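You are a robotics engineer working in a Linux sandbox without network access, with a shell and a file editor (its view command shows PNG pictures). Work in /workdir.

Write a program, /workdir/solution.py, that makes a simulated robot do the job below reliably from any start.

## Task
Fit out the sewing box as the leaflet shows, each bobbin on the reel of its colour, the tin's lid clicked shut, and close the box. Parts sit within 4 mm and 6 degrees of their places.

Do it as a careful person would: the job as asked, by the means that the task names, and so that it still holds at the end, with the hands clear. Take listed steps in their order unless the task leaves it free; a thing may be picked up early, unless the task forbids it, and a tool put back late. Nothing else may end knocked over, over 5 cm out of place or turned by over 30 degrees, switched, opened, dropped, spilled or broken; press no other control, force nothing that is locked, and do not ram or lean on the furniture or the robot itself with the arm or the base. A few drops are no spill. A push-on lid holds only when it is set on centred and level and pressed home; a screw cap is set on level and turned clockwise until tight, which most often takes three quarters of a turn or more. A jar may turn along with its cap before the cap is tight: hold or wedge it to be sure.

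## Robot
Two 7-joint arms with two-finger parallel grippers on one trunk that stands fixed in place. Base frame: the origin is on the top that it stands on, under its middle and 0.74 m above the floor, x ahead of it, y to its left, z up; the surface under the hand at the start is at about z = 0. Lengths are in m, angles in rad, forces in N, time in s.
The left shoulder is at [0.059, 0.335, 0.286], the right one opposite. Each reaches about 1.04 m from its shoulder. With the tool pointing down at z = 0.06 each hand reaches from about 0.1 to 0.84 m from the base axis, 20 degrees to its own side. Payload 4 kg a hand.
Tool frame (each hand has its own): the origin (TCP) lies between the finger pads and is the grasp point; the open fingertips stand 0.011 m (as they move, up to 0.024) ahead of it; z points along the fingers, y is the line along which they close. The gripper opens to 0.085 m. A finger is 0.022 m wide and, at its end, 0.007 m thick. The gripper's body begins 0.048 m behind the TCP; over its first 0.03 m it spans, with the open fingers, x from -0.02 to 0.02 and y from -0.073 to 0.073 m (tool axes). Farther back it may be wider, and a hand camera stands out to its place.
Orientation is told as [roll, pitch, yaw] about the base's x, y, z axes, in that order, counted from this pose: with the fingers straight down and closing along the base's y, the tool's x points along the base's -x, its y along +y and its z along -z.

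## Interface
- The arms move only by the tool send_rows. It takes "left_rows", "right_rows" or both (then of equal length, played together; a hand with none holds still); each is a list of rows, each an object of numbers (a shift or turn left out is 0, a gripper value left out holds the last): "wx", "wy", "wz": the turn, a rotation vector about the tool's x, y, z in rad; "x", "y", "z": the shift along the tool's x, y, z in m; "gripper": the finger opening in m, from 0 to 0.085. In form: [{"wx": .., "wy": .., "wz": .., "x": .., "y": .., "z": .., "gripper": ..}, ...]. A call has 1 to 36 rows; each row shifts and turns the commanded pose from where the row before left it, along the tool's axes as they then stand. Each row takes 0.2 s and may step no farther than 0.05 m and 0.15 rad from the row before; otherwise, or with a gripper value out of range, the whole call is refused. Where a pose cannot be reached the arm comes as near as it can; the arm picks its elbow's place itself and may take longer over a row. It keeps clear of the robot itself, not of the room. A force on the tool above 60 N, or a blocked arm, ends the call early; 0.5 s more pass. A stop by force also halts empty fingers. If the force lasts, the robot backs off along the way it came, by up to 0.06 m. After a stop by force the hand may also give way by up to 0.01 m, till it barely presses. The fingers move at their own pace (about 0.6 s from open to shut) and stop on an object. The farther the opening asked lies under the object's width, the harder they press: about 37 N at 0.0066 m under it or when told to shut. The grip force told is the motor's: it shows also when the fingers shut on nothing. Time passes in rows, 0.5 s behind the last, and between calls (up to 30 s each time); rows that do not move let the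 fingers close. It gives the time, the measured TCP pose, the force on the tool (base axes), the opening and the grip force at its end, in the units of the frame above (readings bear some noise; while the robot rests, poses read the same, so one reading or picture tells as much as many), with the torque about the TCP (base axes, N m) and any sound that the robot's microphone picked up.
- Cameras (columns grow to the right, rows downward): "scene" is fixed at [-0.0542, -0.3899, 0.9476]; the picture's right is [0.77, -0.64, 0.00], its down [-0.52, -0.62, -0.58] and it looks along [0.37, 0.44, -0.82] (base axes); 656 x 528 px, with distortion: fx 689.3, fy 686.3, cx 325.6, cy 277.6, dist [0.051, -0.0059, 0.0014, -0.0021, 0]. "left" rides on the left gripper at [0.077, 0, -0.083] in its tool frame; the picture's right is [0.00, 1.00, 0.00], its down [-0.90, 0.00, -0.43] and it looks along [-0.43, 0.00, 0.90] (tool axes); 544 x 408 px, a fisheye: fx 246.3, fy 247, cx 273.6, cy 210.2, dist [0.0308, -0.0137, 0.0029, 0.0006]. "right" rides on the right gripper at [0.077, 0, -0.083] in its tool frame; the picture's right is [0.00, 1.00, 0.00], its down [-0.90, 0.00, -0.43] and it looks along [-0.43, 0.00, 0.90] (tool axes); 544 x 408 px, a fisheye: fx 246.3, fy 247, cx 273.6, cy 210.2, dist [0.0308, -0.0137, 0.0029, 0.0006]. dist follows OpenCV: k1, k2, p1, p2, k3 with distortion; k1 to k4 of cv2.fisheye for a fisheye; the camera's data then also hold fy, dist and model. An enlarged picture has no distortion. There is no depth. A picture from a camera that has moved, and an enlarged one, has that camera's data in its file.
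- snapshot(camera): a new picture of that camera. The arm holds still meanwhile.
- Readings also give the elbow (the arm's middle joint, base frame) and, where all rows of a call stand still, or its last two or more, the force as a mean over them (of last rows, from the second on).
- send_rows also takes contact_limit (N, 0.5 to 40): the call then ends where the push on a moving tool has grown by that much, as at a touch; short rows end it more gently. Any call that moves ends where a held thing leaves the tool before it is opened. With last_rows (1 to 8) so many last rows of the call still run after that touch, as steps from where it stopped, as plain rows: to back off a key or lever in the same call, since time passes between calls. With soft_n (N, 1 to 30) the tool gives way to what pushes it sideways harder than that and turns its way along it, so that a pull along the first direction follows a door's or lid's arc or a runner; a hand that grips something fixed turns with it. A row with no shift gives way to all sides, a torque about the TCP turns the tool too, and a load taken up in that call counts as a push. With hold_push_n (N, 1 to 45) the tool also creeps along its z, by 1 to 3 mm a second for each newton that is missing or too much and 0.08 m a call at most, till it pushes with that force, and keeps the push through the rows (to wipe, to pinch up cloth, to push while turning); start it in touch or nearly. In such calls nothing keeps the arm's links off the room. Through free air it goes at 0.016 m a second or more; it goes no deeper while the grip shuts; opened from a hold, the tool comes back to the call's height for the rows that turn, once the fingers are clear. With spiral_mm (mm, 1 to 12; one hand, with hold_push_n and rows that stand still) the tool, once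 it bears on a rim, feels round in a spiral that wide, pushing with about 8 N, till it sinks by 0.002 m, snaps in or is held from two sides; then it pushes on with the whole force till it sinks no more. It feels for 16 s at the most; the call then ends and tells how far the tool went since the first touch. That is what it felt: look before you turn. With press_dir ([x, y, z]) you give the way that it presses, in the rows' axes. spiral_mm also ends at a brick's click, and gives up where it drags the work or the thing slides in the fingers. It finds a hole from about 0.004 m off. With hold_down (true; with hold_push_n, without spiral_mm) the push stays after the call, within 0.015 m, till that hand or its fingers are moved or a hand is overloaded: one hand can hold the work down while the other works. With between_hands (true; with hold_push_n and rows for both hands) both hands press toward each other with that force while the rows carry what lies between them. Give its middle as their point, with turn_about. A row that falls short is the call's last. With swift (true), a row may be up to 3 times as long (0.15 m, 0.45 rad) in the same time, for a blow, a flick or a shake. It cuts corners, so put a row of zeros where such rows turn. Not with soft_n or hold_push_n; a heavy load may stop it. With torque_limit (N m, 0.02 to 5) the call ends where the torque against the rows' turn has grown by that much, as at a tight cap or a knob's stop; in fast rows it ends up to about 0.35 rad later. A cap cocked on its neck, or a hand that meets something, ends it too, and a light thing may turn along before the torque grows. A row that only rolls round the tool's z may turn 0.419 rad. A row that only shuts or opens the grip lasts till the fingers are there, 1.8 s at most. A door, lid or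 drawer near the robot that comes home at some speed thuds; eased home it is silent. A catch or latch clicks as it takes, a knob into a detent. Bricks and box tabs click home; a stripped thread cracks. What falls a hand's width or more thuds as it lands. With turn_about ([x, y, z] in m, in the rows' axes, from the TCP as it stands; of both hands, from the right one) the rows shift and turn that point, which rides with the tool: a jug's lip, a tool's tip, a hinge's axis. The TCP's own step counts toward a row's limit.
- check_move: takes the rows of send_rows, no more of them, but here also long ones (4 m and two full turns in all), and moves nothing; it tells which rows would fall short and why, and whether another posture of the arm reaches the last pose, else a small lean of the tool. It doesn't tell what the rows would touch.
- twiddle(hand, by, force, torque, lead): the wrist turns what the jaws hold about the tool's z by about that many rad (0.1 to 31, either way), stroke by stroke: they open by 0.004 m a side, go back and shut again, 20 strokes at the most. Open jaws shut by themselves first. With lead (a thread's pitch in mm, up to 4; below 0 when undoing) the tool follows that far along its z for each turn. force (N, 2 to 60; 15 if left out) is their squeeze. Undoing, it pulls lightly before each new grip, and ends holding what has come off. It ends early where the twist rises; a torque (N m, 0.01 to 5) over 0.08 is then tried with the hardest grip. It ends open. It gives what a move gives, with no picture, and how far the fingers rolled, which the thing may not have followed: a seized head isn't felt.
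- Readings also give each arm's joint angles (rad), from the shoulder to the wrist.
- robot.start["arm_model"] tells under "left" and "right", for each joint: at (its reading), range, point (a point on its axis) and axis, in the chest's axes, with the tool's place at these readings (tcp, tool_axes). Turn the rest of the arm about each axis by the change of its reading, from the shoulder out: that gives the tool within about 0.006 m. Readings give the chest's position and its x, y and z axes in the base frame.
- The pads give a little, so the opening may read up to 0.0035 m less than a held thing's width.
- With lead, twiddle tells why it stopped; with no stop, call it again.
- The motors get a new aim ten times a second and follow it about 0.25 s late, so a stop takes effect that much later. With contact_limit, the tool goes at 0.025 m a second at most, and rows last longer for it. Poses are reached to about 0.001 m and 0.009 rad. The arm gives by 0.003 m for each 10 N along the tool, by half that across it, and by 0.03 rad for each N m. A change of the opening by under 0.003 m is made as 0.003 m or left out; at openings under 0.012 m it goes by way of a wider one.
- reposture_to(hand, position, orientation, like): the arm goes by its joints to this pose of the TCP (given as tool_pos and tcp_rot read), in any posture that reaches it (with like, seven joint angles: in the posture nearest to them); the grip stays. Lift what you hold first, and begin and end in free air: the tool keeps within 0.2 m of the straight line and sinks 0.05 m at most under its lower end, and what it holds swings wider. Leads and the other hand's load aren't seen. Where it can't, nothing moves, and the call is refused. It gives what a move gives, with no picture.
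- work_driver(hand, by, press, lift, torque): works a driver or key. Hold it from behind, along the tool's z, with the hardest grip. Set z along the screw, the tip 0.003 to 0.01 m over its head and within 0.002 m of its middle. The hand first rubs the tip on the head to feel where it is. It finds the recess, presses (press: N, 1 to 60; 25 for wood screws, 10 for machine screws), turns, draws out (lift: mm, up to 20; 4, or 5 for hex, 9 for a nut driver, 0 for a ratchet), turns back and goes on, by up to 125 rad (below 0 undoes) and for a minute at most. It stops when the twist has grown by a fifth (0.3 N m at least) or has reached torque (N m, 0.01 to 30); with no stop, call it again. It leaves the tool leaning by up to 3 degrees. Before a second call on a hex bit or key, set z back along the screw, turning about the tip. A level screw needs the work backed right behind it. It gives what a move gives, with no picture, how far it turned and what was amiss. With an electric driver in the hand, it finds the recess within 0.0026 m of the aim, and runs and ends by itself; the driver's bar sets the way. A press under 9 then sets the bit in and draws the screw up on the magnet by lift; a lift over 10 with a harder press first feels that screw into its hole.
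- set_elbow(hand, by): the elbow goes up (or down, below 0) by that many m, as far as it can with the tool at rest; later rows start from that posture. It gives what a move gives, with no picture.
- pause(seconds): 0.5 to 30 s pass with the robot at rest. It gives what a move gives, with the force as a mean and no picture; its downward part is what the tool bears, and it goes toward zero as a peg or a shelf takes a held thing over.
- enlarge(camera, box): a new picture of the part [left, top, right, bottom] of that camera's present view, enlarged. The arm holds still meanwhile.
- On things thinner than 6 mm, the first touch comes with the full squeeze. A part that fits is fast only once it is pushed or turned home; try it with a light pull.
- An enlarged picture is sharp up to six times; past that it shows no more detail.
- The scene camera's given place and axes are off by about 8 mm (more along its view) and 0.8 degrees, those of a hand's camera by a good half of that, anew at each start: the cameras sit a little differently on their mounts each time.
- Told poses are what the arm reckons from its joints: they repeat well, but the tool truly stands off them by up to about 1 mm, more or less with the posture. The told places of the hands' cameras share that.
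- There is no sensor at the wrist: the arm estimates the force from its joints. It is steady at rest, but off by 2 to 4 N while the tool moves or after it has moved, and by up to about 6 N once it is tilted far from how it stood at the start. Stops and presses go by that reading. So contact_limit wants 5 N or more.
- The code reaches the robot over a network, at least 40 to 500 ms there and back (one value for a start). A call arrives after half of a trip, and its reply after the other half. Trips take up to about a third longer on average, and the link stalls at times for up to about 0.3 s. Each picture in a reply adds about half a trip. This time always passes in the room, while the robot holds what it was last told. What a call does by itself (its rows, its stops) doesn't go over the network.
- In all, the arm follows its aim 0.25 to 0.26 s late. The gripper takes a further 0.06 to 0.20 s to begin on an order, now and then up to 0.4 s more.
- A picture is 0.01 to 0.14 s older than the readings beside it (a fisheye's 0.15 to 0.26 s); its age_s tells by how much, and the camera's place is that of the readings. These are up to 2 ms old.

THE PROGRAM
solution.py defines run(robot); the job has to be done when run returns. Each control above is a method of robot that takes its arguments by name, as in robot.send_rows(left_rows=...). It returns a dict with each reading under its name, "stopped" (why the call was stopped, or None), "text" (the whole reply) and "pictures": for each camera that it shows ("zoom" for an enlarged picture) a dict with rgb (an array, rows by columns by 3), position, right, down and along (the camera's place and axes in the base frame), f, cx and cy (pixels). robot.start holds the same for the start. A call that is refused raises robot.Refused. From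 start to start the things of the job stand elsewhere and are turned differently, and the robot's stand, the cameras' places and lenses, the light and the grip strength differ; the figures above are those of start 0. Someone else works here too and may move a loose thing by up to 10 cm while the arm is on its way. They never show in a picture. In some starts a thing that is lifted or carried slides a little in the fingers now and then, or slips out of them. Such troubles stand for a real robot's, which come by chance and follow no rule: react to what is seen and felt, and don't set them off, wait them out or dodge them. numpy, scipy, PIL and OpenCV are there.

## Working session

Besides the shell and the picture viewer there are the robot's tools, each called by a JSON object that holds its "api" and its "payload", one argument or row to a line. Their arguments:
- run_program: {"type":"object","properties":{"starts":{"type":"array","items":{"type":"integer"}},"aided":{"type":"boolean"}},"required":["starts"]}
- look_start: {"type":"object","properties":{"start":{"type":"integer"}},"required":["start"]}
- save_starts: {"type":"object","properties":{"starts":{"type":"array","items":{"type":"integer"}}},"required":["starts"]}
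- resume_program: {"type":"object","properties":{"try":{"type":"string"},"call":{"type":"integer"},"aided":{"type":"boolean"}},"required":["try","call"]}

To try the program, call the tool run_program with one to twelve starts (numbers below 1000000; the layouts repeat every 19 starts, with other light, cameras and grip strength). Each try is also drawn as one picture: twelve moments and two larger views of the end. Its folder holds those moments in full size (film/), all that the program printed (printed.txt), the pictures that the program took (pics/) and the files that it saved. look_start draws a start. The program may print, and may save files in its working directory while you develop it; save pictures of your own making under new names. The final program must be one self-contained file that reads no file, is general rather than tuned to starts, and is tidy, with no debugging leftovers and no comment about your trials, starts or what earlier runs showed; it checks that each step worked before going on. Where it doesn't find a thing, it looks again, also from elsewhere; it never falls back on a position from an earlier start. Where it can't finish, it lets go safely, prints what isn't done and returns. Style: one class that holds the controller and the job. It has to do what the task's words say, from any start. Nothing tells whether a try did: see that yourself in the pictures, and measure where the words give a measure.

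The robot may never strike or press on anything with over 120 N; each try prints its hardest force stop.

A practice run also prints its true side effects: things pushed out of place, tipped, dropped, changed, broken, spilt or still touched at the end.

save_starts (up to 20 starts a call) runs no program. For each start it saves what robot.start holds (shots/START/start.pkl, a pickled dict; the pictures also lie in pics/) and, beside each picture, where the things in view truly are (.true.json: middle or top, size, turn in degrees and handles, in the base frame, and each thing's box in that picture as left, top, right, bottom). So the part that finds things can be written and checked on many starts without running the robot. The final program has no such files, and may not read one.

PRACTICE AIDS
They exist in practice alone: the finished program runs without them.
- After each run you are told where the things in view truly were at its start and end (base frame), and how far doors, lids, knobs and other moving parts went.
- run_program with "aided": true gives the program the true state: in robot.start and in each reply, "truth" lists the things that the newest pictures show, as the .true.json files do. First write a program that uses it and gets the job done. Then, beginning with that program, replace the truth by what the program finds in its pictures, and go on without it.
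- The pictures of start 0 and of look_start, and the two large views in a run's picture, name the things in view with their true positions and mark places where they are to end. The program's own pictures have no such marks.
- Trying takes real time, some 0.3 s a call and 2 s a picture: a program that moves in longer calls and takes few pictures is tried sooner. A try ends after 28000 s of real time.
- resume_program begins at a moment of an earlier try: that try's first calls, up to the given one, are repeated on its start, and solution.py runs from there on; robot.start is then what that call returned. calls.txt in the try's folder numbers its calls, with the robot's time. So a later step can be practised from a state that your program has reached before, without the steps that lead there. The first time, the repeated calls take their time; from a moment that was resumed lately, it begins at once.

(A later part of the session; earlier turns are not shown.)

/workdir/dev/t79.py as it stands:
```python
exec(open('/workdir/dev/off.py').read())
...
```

```bash
cd /workdir && sed -n 331,610p parts/7_job.py
```

```text
            goal = pose_of(self.aim(thing, hand) @ inv(self.held.grip), yaw)
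            if thing.plan:
                self.move(hand, [goal + (entry + 0.012) * UP], 0.015)
                goal = pose_of(self.aim(thing, hand) @ frame(0, offset * MM) @ inv(self.held.grip), yaw)
            self.move(hand, [goal + (entry + 0.006) * UP], 0.015)
            if thing.shape is TIN_LID:
                self.clicked = False
                self.feel(hand, goal - 3 * MM * UP, MM, 12)
            else:
                self.lower(thing, hand, goal)
            self.check_grip()
            self.dbg('rise', round(self.rise(thing) * 1000, 1), np.round((inv(self.home(thing)) @ thing.pose)[:2, 3] * 1000, 1))  #dbg
            if self.is_home(thing, 0 if thing.plan or thing.shape is TIN_LID else 2.5 * MM):
                return
            self.move(hand, [self.aimed[hand] + (entry + 0.02) * UP], 0.006)
        raise RuntimeError(f"the {thing.name} doesn't go home")

    def press_home(self, thing, hand):
        """Presses the middle of the tin's lid with shut fingers till it has clicked."""
        top = thing.pose @ frame(z=thing.shape.hull[:, 2].max() + fingertip(0))
        goal = np.r_[top[:3, 3], 0, 0, self.aimed[hand][5]]
        for force in (32, 42):
            self.move(hand, [goal + 0.05 * UP], 0.02, 0)
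            self.move(hand, [goal + 0.008 * UP], 0.01)
            self.feel(hand, goal - 3 * MM * UP, MM)
            self.push_down(hand, force)
            self.draw_back(hand)
            if self.clicked:
                return self.set_fingers(hand, 0.06)
        raise self.lose(thing, "hasn't clicked")

    def put(self, thing, plan):
        """Sets the held thing into its place and checks that it stays there."""
        hand = plan.hand
        thing.tried.append(plan.put)
        self.travel(hand, self.above(plan.put, self.home(thing)))
        self.insert(thing, hand, plan.put[5])
        self.release(hand)
        thing.pose = self.home(thing)
        if thing.shape is TIN_LID:
            self.press_home(thing, hand)
        support = self.fit(thing, [self.look_at(hand, thing)], SLIDING, 0.004)
        if thing.shape is TIN_LID and support > thing.faint:
            thing.base.pose = thing.pose @ inv(thing.place)
        self.dbg('placed', np.round((inv(self.home(thing)) @ thing.pose)[:3, 3] * 1000, 1))  #dbg
        if support < thing.faint or not self.is_home(thing):
            raise self.lose(thing, "doesn't sit in its place")
        thing.done = True

    def release(self, hand):
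        width, self.held = self.held.width, None
        self.set_fingers(hand, width + RELEASE)
        self.move(hand, [backed(self.aimed[hand], HOVER)], 0.015)

    def set_down(self, thing, plan):
        """Leaves the held thing somewhere for a while."""
        hand = self.held.hand
        self.travel(hand, self.above(plan.put, plan.target))
        self.check_grip()
        goal = pose_of(plan.target @ inv(self.held.grip), plan.put[5])
        self.move(hand, [goal + 0.03 * UP], 0.02)
        self.feel(hand, goal, 1.5 * MM)
        self.release(hand)
        thing.pose = plan.target
        self.settle(thing)
        if lean(plan.target) > UPRIGHT:
            self.lose(thing, "may have tipped")

    def hand_over(self, thing, plan):
        """Passes a divider that is held by its edges to the other hand, which fits it."""
        self.travel(plan.hand, plan.put)
        self.check_grip()
        plan = self.plan(thing, [self.home(thing)], hands=[OTHER[plan.hand]])
        if not plan:
            raise RuntimeError(f"the {thing.name} can't be passed on")
        self.pick(thing, plan)
        self.put(thing, plan)

    def drag(self, thing):
        """Sets shut fingertips on a thing that can't be gripped and draws it towards the open."""
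        points, cover = self.obstacles(thing), moved(thing.pose, thing.shape.surface)
        top = cover[(cover[:, 2] - 0.5 * norm((cover - moved(thing.pose, thing.shape.middle))[:, :2], axis=1)).argmax()]
        around, found = cKDTree(points[points[:, 2] > cover[:, 2].min() + 3 * MM, :2]), []
        for bearing, length in product(np.arange(12) * np.pi / 6, (0.05, 0.015)):
            way = length * np.array([np.cos(bearing), np.sin(bearing), 0, 0, 0, 0])
            gaps = around.query(cover[::3, None, :2] + np.linspace(way[:2] / 5, way[:2], 5))[0]
            crowded = np.exp(-gaps / 0.01).mean()
            for hand, yaw in product(SIDE, np.arange(12) * np.pi / 6):
                tool = frame(*top, yaw=yaw) @ frame(z=fingertip(0)) @ DOWN
                pose = pose_of(tool, middle_yaw(hand, tool))
                effort = max(strain(hand, pose + HOVER * UP), strain(hand, pose), strain(hand, pose + way))
                again = sum(norm((pose + way - other)[:2]) < length / 2 for other in thing.tried)
                if effort < 1:
                    found.append((20 * crowded + effort ** 2 + again, hand, [pose + HOVER * UP, pose, pose + way]))
        clear = (option for option in sorted(found, key=lambda option: option[0])
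                 if all(self.room(pose, points, None, 0) > 2 * MM for pose in steps(option[2], 0.015, 1)))
        for _, hand, (hover, start, end) in islice(clear, 1):
            thing.tried.append(end)
            self.travel(hand, hover, 0)
            self.move(hand, [start + 0.015 * UP], 0.02)
            self.feel(hand, start - 4 * MM * UP, 1.5 * MM, 5)
            self.send(hand, self.rows(hand, [self.aimed[hand] + end - start], 0.004, 1), hold_push_n=6)
        raise self.lose(thing, "lies where it can't be gripped")

    # Choosing the next move: a thing to pick, the plan for it, and what to do with it then

    def move_aside(self, thing):
        """A move that takes a thing to a free place and stands it up there, or turns it that way."""
        for slope in (0, 1.1, np.pi / 2):
            spots = slope < lean(thing.pose) + UPRIGHT and self.free_spots(thing, slope)
            if plan := spots and self.plan(thing, spots, makeshift=True):
                return thing, plan, self.set_down
        return None

    def move_on(self, thing):
        """A move that takes a thing to its place or a step towards it."""
        if plan := (thing.plan or lean(thing.pose) < UPRIGHT) and self.plan(thing, [self.home(thing)]):
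            return thing, plan, self.put
        if not thing.notches:
            return self.move_aside(thing)
        for hand in sorted(SIDE, key=lambda hand: -SIDE[hand] * thing.pose[1, 3]):
            if plan := self.plan(thing, self.meetings(thing, hand), True, [hand]):
                return thing, plan, self.hand_over
        return None

    def move_neighbour(self, thing):
        """A move that takes away a part that keeps the hands from a thing; in the box even one that is fitted."""
        for hand in SIDE:
            self.park(hand)
        cover, thinned = cKDTree(moved(thing.pose, thing.shape.surface)[:, :2]), copy(self)
        gaps = [(cover.query(moved(other.pose, other.shape.surface)[:, :2])[0].min() + 0.03 * (not other.top), other)
                for other in self.known(but=thing)
                if (other.top or other.done and other.shape is SHORT_DIVIDER) and (self.inside(thing) or not other.done)]
        for gap, other in sorted(gaps, key=lambda pair: pair[0])[:8]:
            thinned.parts = [kept for kept in thinned.parts if kept is not other]
            if gap < 0.08 and thinned.move_on(thing):
                stack = [near for _, near in gaps if norm((near.pose - other.pose)[:2, 3]) < 0.008]
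                return self.move_aside(max(stack, key=lambda near: near.pose[2, 3]))
        return None

    # The job

    def inspect(self):
        """Looks the box over from two sides and checks that all parts still sit in it."""
        fitted, views = [thing for thing in self.parts if thing.done], []
        for hand in self.go_round(self.box.pose[:3, 3], (0.17,), 2):
            views.append(self.track(self.box, hand, STANDING))
        for thing in fitted if views else ():
            pose = thing.pose
            support = self.fit(thing, views, SLIDING, 0.002)
            thing.pose = pose
            if support < thing.faint:
                raise self.lose(thing, "doesn't sit in its place any more")

    def centre(self, thing, handle):
        """Measures from two sides how far a thing that stands free in the box is off, and slides it back.

        The handle is the thing itself or its lid.
        """
        for _ in range(4):
            offsets, local = [], thing.place if handle is thing else thing.place @ handle.place
            for hand in self.go_round(thing.pose[:3, 3], (0.13, 0.16), 2):
                self.track(self.box, hand, STANDING)
                self.track(handle, hand, reach=0.005)
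                offsets.append((handle.pose - self.box.pose @ local)[:2, 3])
            offset = np.r_[np.mean(offsets, 0) if offsets else (0, 0), 0, 0, 0, 0]
            thing.pose, handle.pose = (frame(*offset) @ self.box.pose @ place for place in (thing.place, local))
            self.dbg('centre', thing.name, np.round(np.array(offsets) * 1000, 1).tolist())  #dbg
            plan = norm(offset) > 1.8 * MM and self.plan(handle, [handle.pose])
            if not plan:
                return
            self.slide(handle, plan, -offset)

    def slide(self, thing, plan, shift):
        """Grips a thing in the box, shifts it by a few millimetres and lets go."""
        hand = plan.hand
        self.travel(hand, backed(plan.pick, HOVER), plan.width + SPARE)
        self.track(self.box, hand, STANDING)
        goal = pose_of(thing.pose @ frame(yaw=plan.spin) @ plan.hold, plan.pick[5])
        if self.reach_for(hand, goal):
            self.set_fingers(hand, 0)
            self.move(hand, [goal + 2 * MM * UP, goal + shift + 2 * MM * UP, goal + shift], MM)
            self.set_fingers(hand, plan.width + RELEASE)
            thing.pose = frame(*shift) @ thing.pose
        self.draw_back(hand)

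    def find_box_again(self):
        """Looks for the box; all that it holds has moved with it."""
        rear = self.box.last[:3, 0]
        fitted = [thing for thing in self.parts if thing.done]
        for thing in fitted:
            thing.pose = None
        self.locate(self.box)
        self.box.pose = self.box.pose @ frame(yaw=np.pi * (self.box.pose[:3, 0] @ rear < 0))
        for thing in fitted:
            thing.pose = self.home(thing)

    def fit_in(self, thing):
        """Does the next step towards having a thing in its place."""
        self.dbg('part', thing.name)  #dbg
        for hand in filter(self.twisted, SIDE):
            self.park(hand)
        if self.box.pose is None:
            self.find_box_again()
        for other in self.parts:
            if other.pose is None and (other is thing or other.last is not None and thing.rounds < 4):
                self.locate(other)
        if self.is_home(thing) and (self.clicked or thing.shape is not TIN_LID):
            thing.pose, thing.done = self.home(thing), True
            return
        if thing.shape is LID and thing.rounds < 3:
            cushion, tin, tin_lid = self.parts[-4:-1]
            self.centre(cushion, cushion)
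            self.centre(tin, tin_lid)
        if thing.rounds in ((1, 2, 6) if thing.shape is LID else (3, 7)):
            self.inspect()
        if not thing.symmetric and lean(thing.pose) < UPRIGHT:
            self.tell_ends(thing)
        stray = next((other for other in self.known(but=self.box)
                      if not other.done and self.inside(other) and not self.is_home(other)), thing)
        if move := (self.move_on if stray is thing else self.move_aside)(stray) or self.move_neighbour(stray):
            thing, plan, then = move
            self.pick(thing, plan)
            then(thing, plan)
        else:
            self.drag(stray)

    def withdraw(self, hand):
        self.set_fingers(hand, self.opening(hand) + RELEASE)
        self.draw_back(hand)
        self.stand_ready(hand)

    def recover(self):
        """Draws the hands clear. What one holds is put back, or failing that lowered where it is."""
        for hand in SIDE:
            if not self.parked(hand) and not self.load(hand):
                self.withdraw(hand)
        held = self.held
        if held and held.origin:
            origin, held.origin = held.origin, None
            self.set_down(held.thing, origin)
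        elif held:
            height = moved(held.thing.pose, held.thing.shape.hull)[:, 2].min()
            self.feel(held.hand, self.aimed[held.hand] - height * UP, 0.003)
            self.held = None
            self.lose(held.thing, "has been let go")
            self.withdraw(held.hand)

    def attempt(self, step, *things):
        """Does a step; after a trouble, says what it was and clears up."""
        for action in (lambda: step(*things), self.recover, self.recover, self.recover):
            try:
                return action()
            except Exception as trouble:
                print(f"At {self.state['time']:.0f} s: {trouble}")
                self.dbg('TROUBLE', trouble, '' if type(trouble) is RuntimeError else __import__('traceback').format_exc())  #dbg

    def run(self):
        self.dbg('resume')  #dbg
        while waiting := [thing for thing in self.parts if not thing.done]:
            waiting[0].rounds += 1
            if waiting[0].rounds > ROUNDS:
                break
            if self.surveyed:
                self.attempt(self.fit_in, waiting[0])
            else:
                self.attempt(self.survey)
        for hand in SIDE:
            self.attempt(self.park, hand)
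        print("Not in place: " + ", ".join(thing.name for thing in waiting) if waiting else "The job is done.")
        self.dbg('part', 'end')  #dbg
#DBGMETHOD


def run(robot):
    SewingBox(robot).run()
```

```bash
cd /workdir && cat parts/2_things.py parts/5_move.py; cat dev/dbg.txt
```

```text
def part(name, form, coats, base, place, catches, width, tips, shifts=(0,), notches=None, symmetric=True,
         plan=None, top=None, side=None, faint=0.43, slack=4):
    """A thing of the job.

    coats gives its colours, each from a height upward.
    place (x, y, z, turn) is where it belongs on its base; on the way down it may catch at some heights over that.
    It is gripped at this width, with the fingertips at one of the heights tips and one of the shifts along it.
    A thing with notches is a divider, which waits in a rack.
    A flat thing is found by its plan (colour, half sizes, height), a round one by its top and its side (colour,
    radius, height). It counts as seen if more than the share faint of its edges shows, and as placed within slack.
    """
    return Record(name=name, shape=form, coats=coats, base=base, place=frame(*np.array(place[:3]) * MM, yaw=place[3]),
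                  catches=np.array(catches) * MM, width=width * MM, tips=np.array(tips) * MM,
                  shifts=np.array(shifts) * MM, notches=notches, symmetric=symmetric, plan=plan, top=top, side=side,
                  faint=faint, slack=slack * MM, pose=None, last=None, done=False, rounds=0, tried=[], absent=[])


def leaflet():
    """The box and its parts, in the leaflet's order. The box's x points to its rear, its y to its left."""
    box = part("box", BOX, {0: OAK, 8: FELT, 9: OAK}, None, (0, 0, 0, 0), (), 0, (), symmetric=False,
               plan=(FELT, 78, 118, 12))
    rail = part("peg rail", RAIL, {0: WALNUT, 7: BEECH}, box, (48.5, 0, 8.3, 0), (40, 28), 5.5, (36,),
                plan=(WALNUT, 28, 118, 6))
    tin = part("button tin", TIN, {0: TEAL}, box, (-36.7, -81, 8.3, 0), (40,), 47, (5, 9, 14),
               top=(TEAL, 2, 25), side=(TEAL, 23.5, 10), slack=3)
    reels, bobbins = [], []
    for (name, (thread, label, flange)), y in zip(THREADS.items(), PEGS):
        wound = 0.45 * np.array(thread) - (0.3, 0, 0.03)
        reels.append(part(f"{name} reel", REEL, {0: label, 0.5: thread, 43.3: label}, rail, (0, y, 6.4, 0), (61.5,),
                          25.8, (18, 28), top=(label, 8, 43.8), side=(thread, 12.1, 22)))
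        bobbins.append(part(f"{name} bobbin", BOBBIN, {0: flange, 1.2: wound, 10.4: flange}, rail, (0, y, 50.2, 0),
                            (17.5,), 20.4, (2.5,), top=(flange, 6.5, 11.4), side=(wound, 9.5, 5), faint=0.33))
    return box, [
        part("long divider", LONG_DIVIDER, {0: BEECH}, box, (8, 0, 8.3, 0), (28, 24), 5, (20,), (0, -20, 20),
             LONG_NOTCHES, plan=(BEECH, 2.5, 119, 44)),
        *(part(f"{side} short divider", SHORT_DIVIDER, {0: BEECH}, box, (-30.2, y, 8.3, -np.pi / 2), (40, 28, 24, 19),
               5, (20,), (0, -20, 20), SHORT_NOTCH, symmetric=False, plan=(BEECH, 2.5, 49, 44))
          for side, y in (("left", 40), ("right", -40))),
        rail, *reels, *bobbins,
        part("needle case", NEEDLE_CASE, {0: WALNUT}, box, (-20, 0, 8.3, 0), (11.5,), 17.8, (24, 34),
             top=(WALNUT, 3, 56), side=((-1.05, 0.2, 0.13), 8.9, 20)),
        part("thimble", THIMBLE, {0: STEEL}, box, (-56, 0, 8.3, 0), (15,), 18, (3.5, 8, 11),
             top=((0, 0.015, 0.03), 3, 21.4), side=(STEEL, 8.5, 10), faint=0.3),
        part("pincushion", CUSHION, {0: OAK, 20: PINK}, box, (-36.7, 81, 8.3, 0), (40,), 45.5, (4, 9),
             top=(PINK, 9, 35), side=(OAK, 22.5, 8), faint=0.22, slack=3),
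        tin,
        part("tin lid", TIN_LID, {0: CREAM}, tin, (0, 0, 22.3, 0), (5,), 50.4, (2.5,),
             top=(CREAM, 10, 13.2), side=((-0.33, 0.035, 0.09), 25.1, 6), faint=0.33),
        part("box lid", LID, {0: OAK, 62: GINGHAM, 68: WALNUT}, box, (0, 0, 22, 0), (14, 10), 16, (78,),
             plan=(GINGHAM, 78, 119, 67))]


class SewingBox:
    """Runs the robot and does the job. A pose of a hand is x, y, z, roll, pitch and yaw, as the robot tells it."""

    def __init__(self, robot):
        self.robot, self.state = robot, robot.start
        self.box, self.parts = leaflet()
        self.mount, self.lens = {}, {}
        if 'left' in robot.start.get('pictures', {}):  #dbg
            for hand in SIDE:
                picture = robot.start["pictures"][hand]
                self.mount[hand] = inv(self.tool(hand)) @ self.told(picture)
                self.lens[hand] = Record(f=picture["f"], centre=np.array([picture["cx"], picture["cy"]]),
                                         size=np.array(picture["rgb"].shape[1::-1]))
        self.correction = {hand: np.eye(4) for hand in SIDE}
        self.white, self.gauge = {}, []
        self.sheets = self.racks = self.clutter = np.zeros((0, 3))
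        self.wall = 0.70
        self.aimed = {hand: self.pose(hand) for hand in SIDE}
        self.held, self.clicked, self.surveyed, self.overlooks = None, False, False, 0

    def known(self, but=None):
        return [thing for thing in (self.box, *self.parts) if thing.pose is not None and thing is not but]

    # Moving

    def tool(self, hand):
        return tool_at([*self.state[f"{hand}_tool_pos"], *self.state[f"{hand}_tcp_rot"]])

    def opening(self, hand):
        return self.state[f"{hand}_gripper_width"]

    def pose(self, hand):
        tool = self.tool(hand)
        return pose_of(tool, middle_yaw(hand, tool) - SIDE[hand] * self.state[f"{hand}_joint angles"][6])

    def rows(self, hand, way, length, angle):
        tools = [tool_at(pose) for pose in steps([self.aimed[hand], *way], length, angle)]
        changes = [inv(a) @ b for a, b in zip(tools, tools[1:])]
        return [dict(zip(ROW, map(float, [*change[:3, 3], *Rotation.from_matrix(change[:3, :3]).as_rotvec()])))
                for change in changes]

    def send(self, hand, rows, goal=None, **options):
        """Plays rows that lead to the goal; returns why the robot stopped, if it did.

        The arm meets its aim only roughly, so a small difference between the two counts but in part.
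        """
        self.state = self.robot.send_rows(**{f"{hand}_rows": rows}, **options)
        self.dbg('send', hand, len(rows), options)  #dbg
        self.aimed[hand] = self.pose(hand)
        self.clicked |= "snap" in self.state["text"] or "click" in self.state["text"]
        if goal is not None:
            miss = goal - self.aimed[hand]
            miss[2] *= not self.state["stopped"]
            self.aimed[hand] += 0.7 * np.clip(miss, -ROUGH, ROUGH)
        if self.held:
            self.held.thing.pose = self.tool(self.held.hand) @ self.held.grip
            if self.opening(self.held.hand) < self.held.opening / 2:
                thing, self.held = self.held.thing, None
                raise self.lose(thing, "has slipped out of the fingers")
        return self.state["stopped"]

    def move(self, hand, way, length=0.04, opening=None):
        """Follows a way through free air and comes to rest."""
        poses = steps([self.aimed[hand], *way], length, 0.13)[1:]
        for first in range(0, len(poses), 35):
            piece = poses[first:first + 35]
            rows = self.rows(hand, piece, 1, 1) + [STILL]
            if opening is not None:
                rows[0]["gripper"] = float(opening)
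            if self.send(hand, rows, piece[-1]):
                raise RuntimeError(f"the {hand} arm was stopped: {self.state['stopped']}")
            if norm(self.pose(hand)[:3] - piece[-1][:3]) > 0.012:
                raise RuntimeError(f"the {hand} arm fell short of its goal")

    def draw_back(self, hand):
        """Draws a hand back along its fingers, as far as the arm goes."""
        self.send(hand, self.rows(hand, [backed(self.aimed[hand], HOVER)], 0.015, 1) + [STILL])

    def feel(self, hand, goal, length, force=7):
        """Goes to a pose in steps of this length; returns whether it touched something on the way."""
        rows = self.rows(hand, [goal], max(length, norm((goal - self.aimed[hand])[:3]) / 34), 0.05)
        return bool(self.send(hand, rows + [STILL], goal, contact_limit=force))

    def push_down(self, hand, force):
        """Presses straight down. The arm gives outward as it does, so the press is aimed a little at its shoulder."""
        way = frame(pitch=0.22, yaw=arm(hand, self.tool(hand))[0])[:3, 2]
        self.send(hand, [STILL] * 3, self.aimed[hand] - UP, hold_push_n=force,
                  press_dir=(-way @ self.tool(hand)[:3, :3]).tolist())

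    def set_fingers(self, hand, opening):
        self.send(hand, [{"gripper": float(np.clip(opening, 0, 0.085))}, STILL], self.aimed[hand])

    def reaches(self, hand, way):
        """Asks the robot whether the arm can follow this way."""
        text = self.robot.check_move(**{f"{hand}_rows": self.rows(hand, way, 0.3, 1.0)[:36]})["text"]
        self.dbg('check', hand, text)  #dbg
        return "every row is in reach" in text

    def load(self, hand):
        return self.held if self.held and self.held.hand == hand else None

    def way_to(self, hand, goal):
        load = self.load(hand)
        way = self.route(hand, self.pose(hand), np.array(goal), self.obstacles(load and load.thing, hand), load)
        if way is None:
            raise RuntimeError(f"the {hand} hand has no clear way")
        return way

    def go(self, hand, goal, opening=None):
        """Takes a hand to a pose on a clear way; if the arm can't follow that or gets twisted, it starts afresh."""
        way = self.way_to(hand, goal)
        if self.reaches(hand, way):
            self.move(hand, way, opening=opening)
            if self.load(hand) or not self.twisted(hand):
                return
        self.stand_ready(hand)
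        self.move(hand, self.way_to(hand, goal), opening=opening)

    def travel(self, hand, goal, opening=None):
        self.park(OTHER[hand])
        self.go(hand, goal, opening)

    def parked(self, hand):
        return norm(self.pose(hand)[:3] - PARK[hand][:3]) < 0.02

    def twisted(self, hand):
        """Whether an arm has drifted far from its plain posture."""
        _, shoulder, upper_arm, _, forearm, wrist, _ = self.state[f"{hand}_joint angles"]
        return shoulder < -0.25 or abs(upper_arm) > 1.2 or abs(forearm) > 1.6 or wrist < 0

    def park(self, hand):
        """Takes an empty hand out of the way, and untwists its arm."""
        if not self.load(hand) and not self.parked(hand):
            self.go(hand, READY[hand])
            self.move(hand, [np.array(PARK[hand])])

    def stand_ready(self, hand):
        """Lifts a hand and gives its arm the plain posture, with the elbow up and the wrist unwound."""
        pose = self.aimed[hand] = self.pose(hand)
        self.send(hand, self.rows(hand, [pose + max(0, READY[hand][2] - pose[2]) * UP], 0.04, 1) + [STILL])
        goal = np.array(READY[hand])
        bearing = arm(hand, tool_at(goal))[0]
        like = [-SIDE[hand] * bearing, 0.4, 0, 1.5, 0, 1.3, np.pi - SIDE[hand] * (goal[5] - bearing)]
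        self.state = self.robot.reposture_to(hand=hand, position=goal[:3].tolist(), orientation=goal[3:].tolist(),
                                             like=[float(angle) for angle in like])
        self.aimed[hand] = self.pose(hand)
        self.dbg('send', hand, 'reposture', {})  #dbg


    def dbg(self, kind, *a):
        import pickle, os, time
        if not hasattr(self, '_d'):
            self._d = Record(n=0, t0=time.time(), log=open('log.txt', 'w', buffering=1), saved=0)
        d = self._d
        np.set_printoptions(suppress=True, linewidth=200)
        if kind == 'resume':
            if RESUME is None:
                return False
            self.__dict__.update(pickle.loads(RESUME))
            for t, u in zip([self.box, *self.parts], [leaflet()[0], *leaflet()[1]]):
                t.__dict__.update({k: v for k, v in vars(u).items() if k not in ('pose', 'done', 'base', 'last', 'tried') or k not in vars(t)})
            self.aimed = {h: self.pose(h) for h in SIDE}
            self.surveyed = True
            if len(self.racks) > 1000 and not self.parts[0].done: self.racks = np.vstack([moved(t.pose, RACK.surface) for t in self.parts[:3]])
            return True
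        if kind == 'send':
            h, s = a[0], self.state
            extra = ' | '.join(l for l in s['text'].split('\n') if l.strip() and not l.startswith(('left_', 'right_', 'chest', 'time', 'stopped in', 'left joints allow', 'right joints allow')))
            print(f"   [{s['time']:.1f}] {h[0]} {a[1]} { {k[:6]: v for k, v in a[2].items() if k != 'press_dir'} or ''}", np.round(self.pose(h), 4), 'F', s[h + '_ft_force'], 'w', s[h + '_gripper_width'], 'J', np.round(s[h + '_joint angles'], 1)[[0, 1, 2, 4]],
                  'STOP ' + str(s['stopped'])[11:].replace('the force on the tool changed by as much as was asked', 'touch').split('; the commanded')[0] if s['stopped'] else '', extra[:400], file=d.log)
            return
        if kind == 'survey':
            pickle.dump(([Record(**{k: (v if k != 'image' else None) for k, v in vars(w).items() if k not in ('tint', 'slant', 'depth', 'explained')},
                                 jpg=cv2.imencode('.jpg', np.clip(w.image * 255 + .5, 0, 255).astype(np.uint8), [cv2.IMWRITE_JPEG_QUALITY, 98, cv2.IMWRITE_JPEG_SAMPLING_FACTOR, cv2.IMWRITE_JPEG_SAMPLING_FACTOR_444])[1]) for w in a[0]], self.mount), open(f'survey{d.saved}.pkl', 'wb'))
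            print(f'  survey{d.saved}', len(a[0]), 'views', file=d.log)
            d.saved += 1
            return
        if kind == 'part':
            keep = {k: v for k, v in vars(self).items() if k not in ('robot', 'state', '_d', 'gauge')}
            shapes = [t.shape for t in (self.box, *self.parts)]
            for t in (self.box, *self.parts): t.shape = None
            keep['gauge'] = [0]
            open(f"state_{self.state['time']:07.1f}.pkl", 'wb').write(pickle.dumps(keep))
            for t, s in zip((self.box, *self.parts), shapes): t.shape = s
            print(f"=== {a[0]} t={self.state['time']:.1f} real={time.time() - d.t0:.0f}", file=d.log)
            return
        if kind == 'fit':
            thing, views, others, values, support = a
            import sys
            if len(views) > 3 or not hasattr(thing, 'name') or sys._getframe(2).f_code.co_name == 'best_pose' or sys._getframe(2).f_code.co_name == 'tried' and not sys._getframe(2).f_locals['bonus']:
                return
            d.n += 1
            print(f'  fit#{d.n}', thing.name, values, support, 'at', np.round(thing.pose[:3, 3] * 1000, 1), round(np.degrees(heading(thing.pose)) - 90, 2), file=d.log)
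            for k, v in enumerate(views):
                e = self.visible_edges(v, thing.shape, thing.pose, others)
                im = np.clip(v.image * (200 / max(np.percentile(v.image, 95), .2)), 0, 255).astype(np.uint8)
                for u in self.project(v, moved(inv(self.camera(v)) @ thing.pose, e[:, :3]))[0]:
                    cv2.circle(im, (int(u[0] * 16), int(u[1] * 16)), 14, (0, 255, 255), -1, cv2.LINE_AA, 4)
                cv2.imwrite(f'f{d.n:03d}{"abc"[k] if k else ""}.jpg', im[..., ::-1])
            return
        if kind == 'leaflet':
            p = self.robot.start['pictures'].get('scene') if 'pictures' in self.robot.start else None
            pts = self.sheets[(self.sheets[:, 1] > 0.05) & (self.sheets[:, 2] > 0.08) & (self.sheets[:, 2] < 0.2)]
            if p and len(pts):
                c = moved(inv(self.told(p)), pts.mean(0)); u = p['f'] * c[:2] / c[2] + [p['cx'], p['cy']]
                u = np.clip(u, 100, [555, 427])
                cv2.imwrite('leaflet.jpg', self.robot.enlarge(camera='scene', box=[int(v) for v in (*(u - 100), *(u + 100))])['pictures']['zoom']['rgb'][..., ::-1])
            return
        if kind == 'check':
            a = (a[0], 'ok' if 'every row is in reach' in a[1] else a[1][:400])
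        print(' ', kind, *a, file=d.log)
```

```bash
cd /workdir && cat parts/6_plan.py; cat dev/t79.py; cat dev/off.py
```

```text
    # Planning

    def obstacles(self, but=None, hand=None):
        """Points that cover all that a hand must keep clear of; for a given hand also the other, if that is loaded."""
        fence, load = self.grid(0.025, (0, 0.6), (-0.8, 0.8)).reshape(-1, 3), hand and self.load(OTHER[hand])
        holder = [moved(self.tool(load.hand), surface(gripper(load.width)))] if load else []
        return np.vstack([TRUNK.surface, self.sheets, self.racks, self.clutter, *holder,
                          fence[:, [2, 1, 0]] + [0.70, 0, 0], fence[:, [1, 2, 0]] + [0, self.wall, 0],
                          *(moved(thing.pose, thing.shape.surface) for thing in self.known(but))])

    @staticmethod
    def clearance(solids, place, points, enough=0.025):
        """How far the solids keep from the points."""
        points = moved(inv(place), points)
        low, high = (solids[:, :3] - solids[:, 3:6]).min(0), (solids[:, :3] + solids[:, 3:6]).max(0)
        points = points[((points > low - enough) & (points < high + enough)).all(1)]
        return distance(solids, points).min(initial=enough)

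    def room(self, pose, points, load=None, opening=0.085):
        """How far a hand keeps from the table, and it and its load from the points."""
        tool, solids = tool_at(pose), gripper(load.width if load else opening)
        room = min(self.clearance(solids, tool, points), lowest(solids, tool) + MM)
        return min(room, self.clearance(load.thing.shape.solids, tool @ load.grip, points)) if load else room

    def route(self, hand, start, goal, points, load=None):
        """The shortest of some simple ways between two poses that is within reach and keeps clear."""
        ways = [[goal]]
        for height in (0.16, 0.24, HIGH):
            up, over = (pose + max(0, height - pose[2]) * UP for pose in (start, goal))
            twist = np.mean([pose[5] - middle_yaw(hand, tool_at(pose)) for pose in (start, goal)])
            ways += [[up, over, goal], [up, goal], [over, goal]]
            for x, y in ((0.33, 0.0), (0.38, 0.25), (0.33, 0.48), (0.28, -0.15)):
                via = np.r_[x, SIDE[hand] * y, (up + over)[2:] / 2]
                via[5] = middle_yaw(hand, tool_at(via)) + twist
                ways += [[up, via, over, goal], [via, over, goal], [up, via, goal]]
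        ways.sort(key=lambda way: norm(np.diff([start, *way], axis=0)[:, :3], axis=1).sum())
        ends = [(pose[:3], self.room(pose, points, load) - MM) for pose in (start, goal)]
        limit = max(1, strain(hand, start), strain(hand, goal)) + 0.01
        for margin in (0.024, 0.008):
            for way in ways:
                poses = steps([start, *way], 0.02, 0.15)
                if all(strain(hand, pose) < limit for pose in poses) and all(
                        self.room(pose, points, load) > min(margin, *(room + 0.05 * norm(pose[:3] - end)
                                                                      for end, room in ends)) for pose in poses):
                    return way
        return None

    @staticmethod
    def side_holds(thing, tilt, makeshift):
        """Ways to hold a thing by its sides, each with the tool's frame in the thing's.

        A tilted pad meets the thing with its lower corner. Makeshift holds, good enough to set it aside,
        may also be higher up or off the pads' middle.
        """
        tips, offsets = thing.tips, [7 * MM * (tilt > 0)]
        if makeshift and thing.shape is not LID:
            top = thing.shape.hull[:, 2].max()
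            tips, offsets = [*tips, 0.45 * top, 0.6 * top], [0, -3 * MM, 3 * MM, -7 * MM, 7 * MM]
        depth = 3 * MM * (tilt > 1.25)
        return [Record(width=thing.width, cost=(0.03 if makeshift else 0.15) * rank,
                       tool=frame(shift, 0, tip + 4 * MM * np.sin(tilt), pitch=sign * tilt) @ DOWN
                       @ frame(sign * offset, 0, depth - fingertip(thing.width)))
                for rank, (tip, offset, shift) in enumerate(product(tips, offsets, thing.shifts))
                for sign in ((1, -1) if tilt else (1,))]

    @staticmethod
    def end_holds(thing):
        """Ways to hold a thing that lies on its side by its top and its bottom."""
        length, height = thing.shape.hull[:, 1:].max(0)
        offsets = length * np.array([0.6, -0.6, 0.8, -0.8] if thing.plan else [0, 0.35, -0.35])
        depth = min(5 * MM, thing.width / 2 - MM)
        return [Record(width=height, cost=0.05 * rank,
                       tool=frame(z=height / 2, roll=roll) @ frame(offset, 0, depth - fingertip(height)))
                for rank, offset in enumerate(offsets) for roll in (np.pi / 2, -np.pi / 2)]

    def stances(self, thing, place, hold, points, spare):
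        """For each hand the turns about the thing's axis at which it can take this hold there, best first."""
        found, solids = {hand: [] for hand in SIDE}, gripper(hold.width + spare)
        points = points[norm(points[:, :2] - place[:2, 3], axis=1) < 0.45 + points[:, 2]]
        middle = moved(place, thing.shape.middle)
        around, close = (points[norm(points - middle, axis=1) < reach] for reach in (0.12, 0.06))
        turns = np.pi * (np.array([0.5, -0.5]) if thing.plan else np.arange(24) / 12)
        for turn in turns - np.pi / 2 * (thing.shape is RAIL and lean(thing.pose) > 1):
            tool = place @ frame(yaw=turn) @ hold.tool
            bottom, askew = lowest(solids, tool), abs(tool[2, 1]) > 0.55 + 0.2 * bool(thing.plan)
            if (askew or bottom < 0.8 * MM or lowest(solids[-4:], tool) < 5 * MM
                    or self.clearance(solids[:8], tool, close, 2 * MM) < MM):
                continue
            near = points[points[:, 2] > bottom - 3 * MM]
            room = min(self.clearance(solids[:-2], tool, near, 0.012), self.clearance(solids[-2:], tool, near) - 0.004)
            sight = np.linspace(middle, moved(tool, self.mount["left"][:3, 3]), 30)[6:]
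            blind = not thing.plan and cKDTree(sight).query(around)[0].min(initial=1) < 5 * MM
            for hand in SIDE if room > MM else ():
                pose = pose_of(tool, middle_yaw(hand, tool))
                effort = max(strain(hand, pose), strain(hand, backed(pose, HOVER)))
                if effort < 1:
                    again = sum(norm(pose - other) < 0.4 for other in thing.tried)
                    found[hand].append(Record(turn=turn, pose=pose, cost=effort ** 2 + 4 * MM / room + again + blind
                                              + 1.5 * abs(pose[3:5]).sum()))
        return {hand: sorted(options, key=lambda option: option.cost) for hand, options in found.items()}

    def inside(self, thing):
        """Whether a thing is within the box's walls."""
        x, y, z = moved(inv(self.box.pose) @ thing.pose, thing.shape.middle)
        return abs(x) < 0.08 and abs(y) < 0.12 and z < 0.08

    def options(self, thing, targets, holds, hands):
        """Ways to take a thing to one of the targets with one of the holds, each with its cost."""
        here, there, found = self.obstacles(thing, hands[0]), self.obstacles(thing), []
        yaws, spare = {hand: self.pose(hand)[5] for hand in hands}, TIGHT if self.inside(thing) else SPARE
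        for hold in holds:
            picks = self.stances(thing, thing.pose, hold, here, spare)
            for index, target in enumerate(targets) if any(picks[hand] for hand in hands) else ():
                puts = self.stances(thing, target, hold, there, RELEASE)
                for hand in hands:
                    cost = hold.cost + 0.05 * index + 0.1 * self.parked(hand)
                    found += [Record(hand=hand, hold=frame(yaw=put.turn) @ hold.tool, width=hold.width, target=target,
                                     spare=spare, spin=pick.turn - put.turn, pick=pick.pose, put=put.pose,
                                     cost=cost + pick.cost + put.cost
                                     + 0.04 * abs(pick.pose[5] - [put.pose[5], yaws[hand]]).sum())
                              for pick, put in product(picks[hand][:6], puts[hand][:6])
                              if thing.symmetric or pick.turn == put.turn]
        return found

    @staticmethod
    def above(pose, target):
        """The pose that holds a thing over its target, clear of all that the box holds."""
        return pose + max(0.03, 0.105 - target[2, 3]) * UP

    def workable(self, thing, plan):
        """Whether the whole way of a plan is clear and within the arm's reach."""
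        hand, load = plan.hand, Record(thing=thing, grip=inv(plan.hold), width=plan.width)
        points, hover, leave = self.obstacles(thing), backed(plan.pick, HOVER), backed(plan.put, HOVER)
        trunk = [self.clearance(thing.shape.solids, frame(z=z) @ thing.pose, TRUNK.surface) for z in (0, LIFT)]
        overhung = trunk[1] < min(0.012, trunk[0] - 0.003)
        plan.lift = [0.025 * UP, LIFT * UP + [0.06 * overhung, 0, 0, 0, 0, 0]]
        out, over = [plan.pick + step for step in plan.lift], self.above(plan.put, plan.target)
        sweeps = (([hover, plan.pick], None, plan.spare), (out, load, 0), ([over, plan.put], None, 0),
                  ([plan.put, leave], None, RELEASE))
        room = self.room(plan.pick, points, load)
        if any(self.room(pose, points, carried, plan.width + spare) < min(MM, room - MM if carried else 1)
               for way, carried, spare in sweeps for pose in steps(way, 0.015, 1)):
            self.dbg('sweep', [round(1000 * min(self.room(pose, points, carried, plan.width + spare) for pose in steps(way, 0.015, 1))) for way, carried, spare in sweeps])  #dbg
            return False
        there = self.route(hand, self.pose(hand), hover, self.obstacles(None, hand))
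        across = there and self.route(hand, out[-1], over, points, load)
        self.dbg('routes', there and len(there), across and len(across))  #dbg
        if not across:
            return False
        self.park(OTHER[hand])
        return self.reaches(hand, [*there, plan.pick] + [*out, *across, plan.put, leave] * (not self.held))

    def plan(self, thing, targets, makeshift=False, hands=tuple(SIDE)):
        """The best way to take a thing to one of the targets, with as little tilt as will do, or None."""
        found, slopes = [], np.array([lean(thing.pose), lean(targets[0])]) * (not thing.notches)
        tilts = [tilt for tilt in np.arange(0, np.pi, 0.25 - 0.1 * makeshift)
                 if abs(tilt - slopes).max() < 0.8 + 0.4 * makeshift and not (thing.notches and lean(targets[0]) > 0.7)]
        tilts.sort(key=lambda tilt: abs(tilt - slopes.mean()))
        families = [self.side_holds(thing, tilt, makeshift) for tilt in tilts]
        if lean(targets[0]) > 0.7 and (thing.top or thing.notches):
            families.append(self.end_holds(thing))
        for index, holds in enumerate(families):
            found, failed = sorted(found + self.options(thing, targets, holds, hands), key=lambda plan: plan.cost), []
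            for plan in found:
                if plan.cost > 3 + index + 1.5 * np.ptp(slopes) and holds is not families[-1] or len(failed) > 7:
                    break
                if not any(other.hand == plan.hand and norm(other.pick - plan.pick) + norm(other.put - plan.put) < 0.2
                           for other in failed):
                    self.dbg('plan', thing.name, plan.hand, np.round(plan.pick, 3), np.round(plan.put, 3), round(plan.cost, 2))  #dbg
                    if self.workable(thing, plan):
                        return plan
                    failed.append(plan)
                    plan.cost = np.inf
            found = [plan for plan in found if plan.cost < np.inf]
        return None

    @staticmethod
    def meetings(thing, hand):
        """Poses in which a hand can hold out a divider: a face looks up to it, the top edge up to the other hand."""
        spots, turns, faces = ((0.44, 0.15), (0.37, 0.17)), (0, 0.4, -0.4), (np.pi / 2, -np.pi / 2)
        return [frame(x, 0, z, SIDE[hand] * np.pi / 4, yaw=turn) @ frame(yaw=face) @ frame(*-thing.shape.middle)
                for (x, z), turn, face in product(spots, turns, faces)]

    def free_spots(self, thing, slope):
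        """Poses on the table, leaning by slope, in which a thing can be left for a while; the roomiest first."""
        form, tree = thing.shape, cKDTree(self.obstacles(thing)[:, :2])
        cells = self.grid(0.02, (0.2, 0.5), (-0.25, 0.5)).reshape(-1, 3)
        drop, found = 2 * MM * (lean(thing.pose) > UPRIGHT), []
        cells = cells if drop else cells[norm(cells[:, :2] - thing.pose[:2, 3], axis=1) > 0.06]
        for yaw in np.arange(8) * np.pi / 4 if thing.plan or slope else (0,):
            pose = frame(z=drop) @ grounded(form, frame(pitch=slope, yaw=yaw) @ frame(*-form.middle))
            cover = moved(pose, form.surface[::len(form.surface) // 150 + 1])
            room = tree.query((cells[:, None] + cover)[..., :2], distance_upper_bound=0.07)[0].min(1).clip(0, 0.07)
            found += [(0.1 * norm(cell - [0.33, 0, 0]) - free, frame(*cell) @ pose)
                      for cell, free in zip(cells, room) if free > 0.008]
        spots = []
        for _, spot in sorted(found, key=lambda option: option[0]):
            if all(norm(spot[:2, 3] - other[:2, 3]) / 0.08 + norm(spot[:3, 1] - other[:3, 1]) > 1 for other in spots):
                spots.append(spot)
        return spots[:6]

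exec(open('/workdir/dev/off.py').read())
import resource
t0=time.time(); run='031_start12'
b=loadstate(run,-1); b.dbg=lambda *a:None; rss('start')
V=loadsurvey(run,12); print(V[0].image.shape,V[0].image.dtype); rss('images')
b.add_layers(V); rss('layers'); print({k:(v.dtype,v.nbytes//1000) for k,v in vars(V[0]).items() if hasattr(v,'nbytes') and v.nbytes>1e4})
t=[p for p in b.parts if p.name=='blue reel'][0]; t.pose=None
b.examine=lambda *a:(rss('searched'),True)[1]
b.seek(t,V); rss('end')
"""offline harness: builds the class from parts and loads saved survey pictures"""
import pickle,glob,json,os,sys,time
import numpy as np, cv2
W='/workdir/'
def source():
    s=''
    for f in sorted(glob.glob(W+'parts/*.py')):
        t=open(f).read()
        if os.path.basename(f).startswith('3_') and 'class SewingBox' not in s: s+='class SewingBox:\n'
        s+=t
    return s
exec(compile(source(),'core','exec'))
MOUNT=frame(0.077,0,-0.083); c,s_=0.9022,0.4314; MOUNT[:3,:3]=Rotation.from_matrix(np.array([[0,1,0],[-c,0,-s_],[-s_,0,c]]).T).as_matrix()
def blank():
    b=SewingBox.__new__(SewingBox); b.mount={h:MOUNT for h in SIDE}; b.correction={h:np.eye(4) for h in SIDE}; b.opening=lambda h:0.085; b.box,b.parts=leaflet(); b.white,b.gauge={},[]; b.sheets=b.racks=b.clutter=np.zeros((0,3)); b.held=None; b.dbg=lambda k,*a:(k!='fit') and print(k,*a); return b
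def loadv(b,path,hand=None):
    p=pickle.load(open(path,'rb')); n=os.path.basename(path)[:-4]; v=b.make_view(hand or ('left' if n[0]=='l' else 'right'),p); v.name=n; v.rgb=p['rgb']; return v
def survey(b,run): return [loadv(b,f) for f in sorted(glob.glob(W+f'runs/{run}/[lr][0-9][ab].pkl'))]
def truth(n):
    out={}
    for f in glob.glob(W+f'shots/{n%19}/pics/*.true.json'):
        t=json.load(open(f)); 
        for o in (t if isinstance(t,list) else t.get('things',t)): out[(o['name'],tuple(o['centre']))]=o
    return list(out.values())
def overlay(b,v,items,crop=None,size=400):
    im=v.rgb if hasattr(v,'rgb') else (v.image*255).astype(np.uint8); pts=[]
    for form,pose,others in items:
        e=b.visible_edges(v,form,pose,others); pts.append(b.project(v,moved(inv(b.camera(v))@pose,e[:,:3]))[0])
    pts=np.vstack(pts)
    if crop and len(pts): lo,hi=pts.min(0)-crop,pts.max(0)+crop
    else: lo,hi=np.zeros(2),np.array(im.shape[1::-1],float)
    s=size/max(hi-lo); o=cv2.warpAffine(im,np.array([[s,0,-lo[0]*s],[0,s,-lo[1]*s]]),(size,size),flags=cv2.INTER_CUBIC)
    o=np.clip(o*(200/max(np.percentile(o,95),60)),0,255).astype(np.uint8)
    for u in (pts-lo)*s: cv2.circle(o,(int(u[0]*16),int(u[1]*16)),12,(0,255,255),-1,cv2.LINE_AA,4)
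    return np.ascontiguousarray(o[::-1,::-1])
def label(im,t): cv2.putText(im,t,(3,13),cv2.FONT_HERSHEY_SIMPLEX,0.42,(255,255,0),1,cv2.LINE_AA); return im
def sheet(ims,cols=4,out='/tmp/a.png'):
    h=max(i.shape[0] for i in ims);w=max(i.shape[1] for i in ims);S=np.zeros((h*((len(ims)+cols-1)//cols),w*cols,3),np.uint8)
    for k,i in enumerate(ims): S[k//cols*h:k//cols*h+i.shape[0],k%cols*w:k%cols*w+i.shape[1]]=i
    cv2.imwrite(out,S[...,::-1])
def loadsurvey(run,k=0):
    V,m=pickle.load(open(W+f'runs/{run}/survey{k}.pkl','rb'))
    for i,v in enumerate(V): v.image=cv2.imdecode(v.jpg,1).astype(np.float32)/255; v.name=str(i)
    return V
def loadstate(run,k=0):
    b=blank(); f=sorted(glob.glob(W+f'runs/{run}/state_*.pkl'))[k]; b.__dict__.update(pickle.load(open(f,'rb')))
    for t,u in zip([b.box,*b.parts],[leaflet()[0],*leaflet()[1]]): t.__dict__.update({k:v for k,v in vars(u).items() if k not in('pose','done','base','last','tried') or k not in vars(t)})
    return b
def loadpic(b,run,n,hand,opening=0.085):
    from PIL import Image
    p=json.load(open(W+f'runs/{run}/pics/{n:03d}_zoom.json')); p['rgb']=np.array(Image.open(W+f'runs/{run}/pics/{n:03d}_zoom.png').convert('RGB'))
    p={k:(np.array(v) if isinstance(v,list) else v) for k,v in p.items()}
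    v=b.make_view(hand,p); v.opening=opening; v.name=str(n); return v
```

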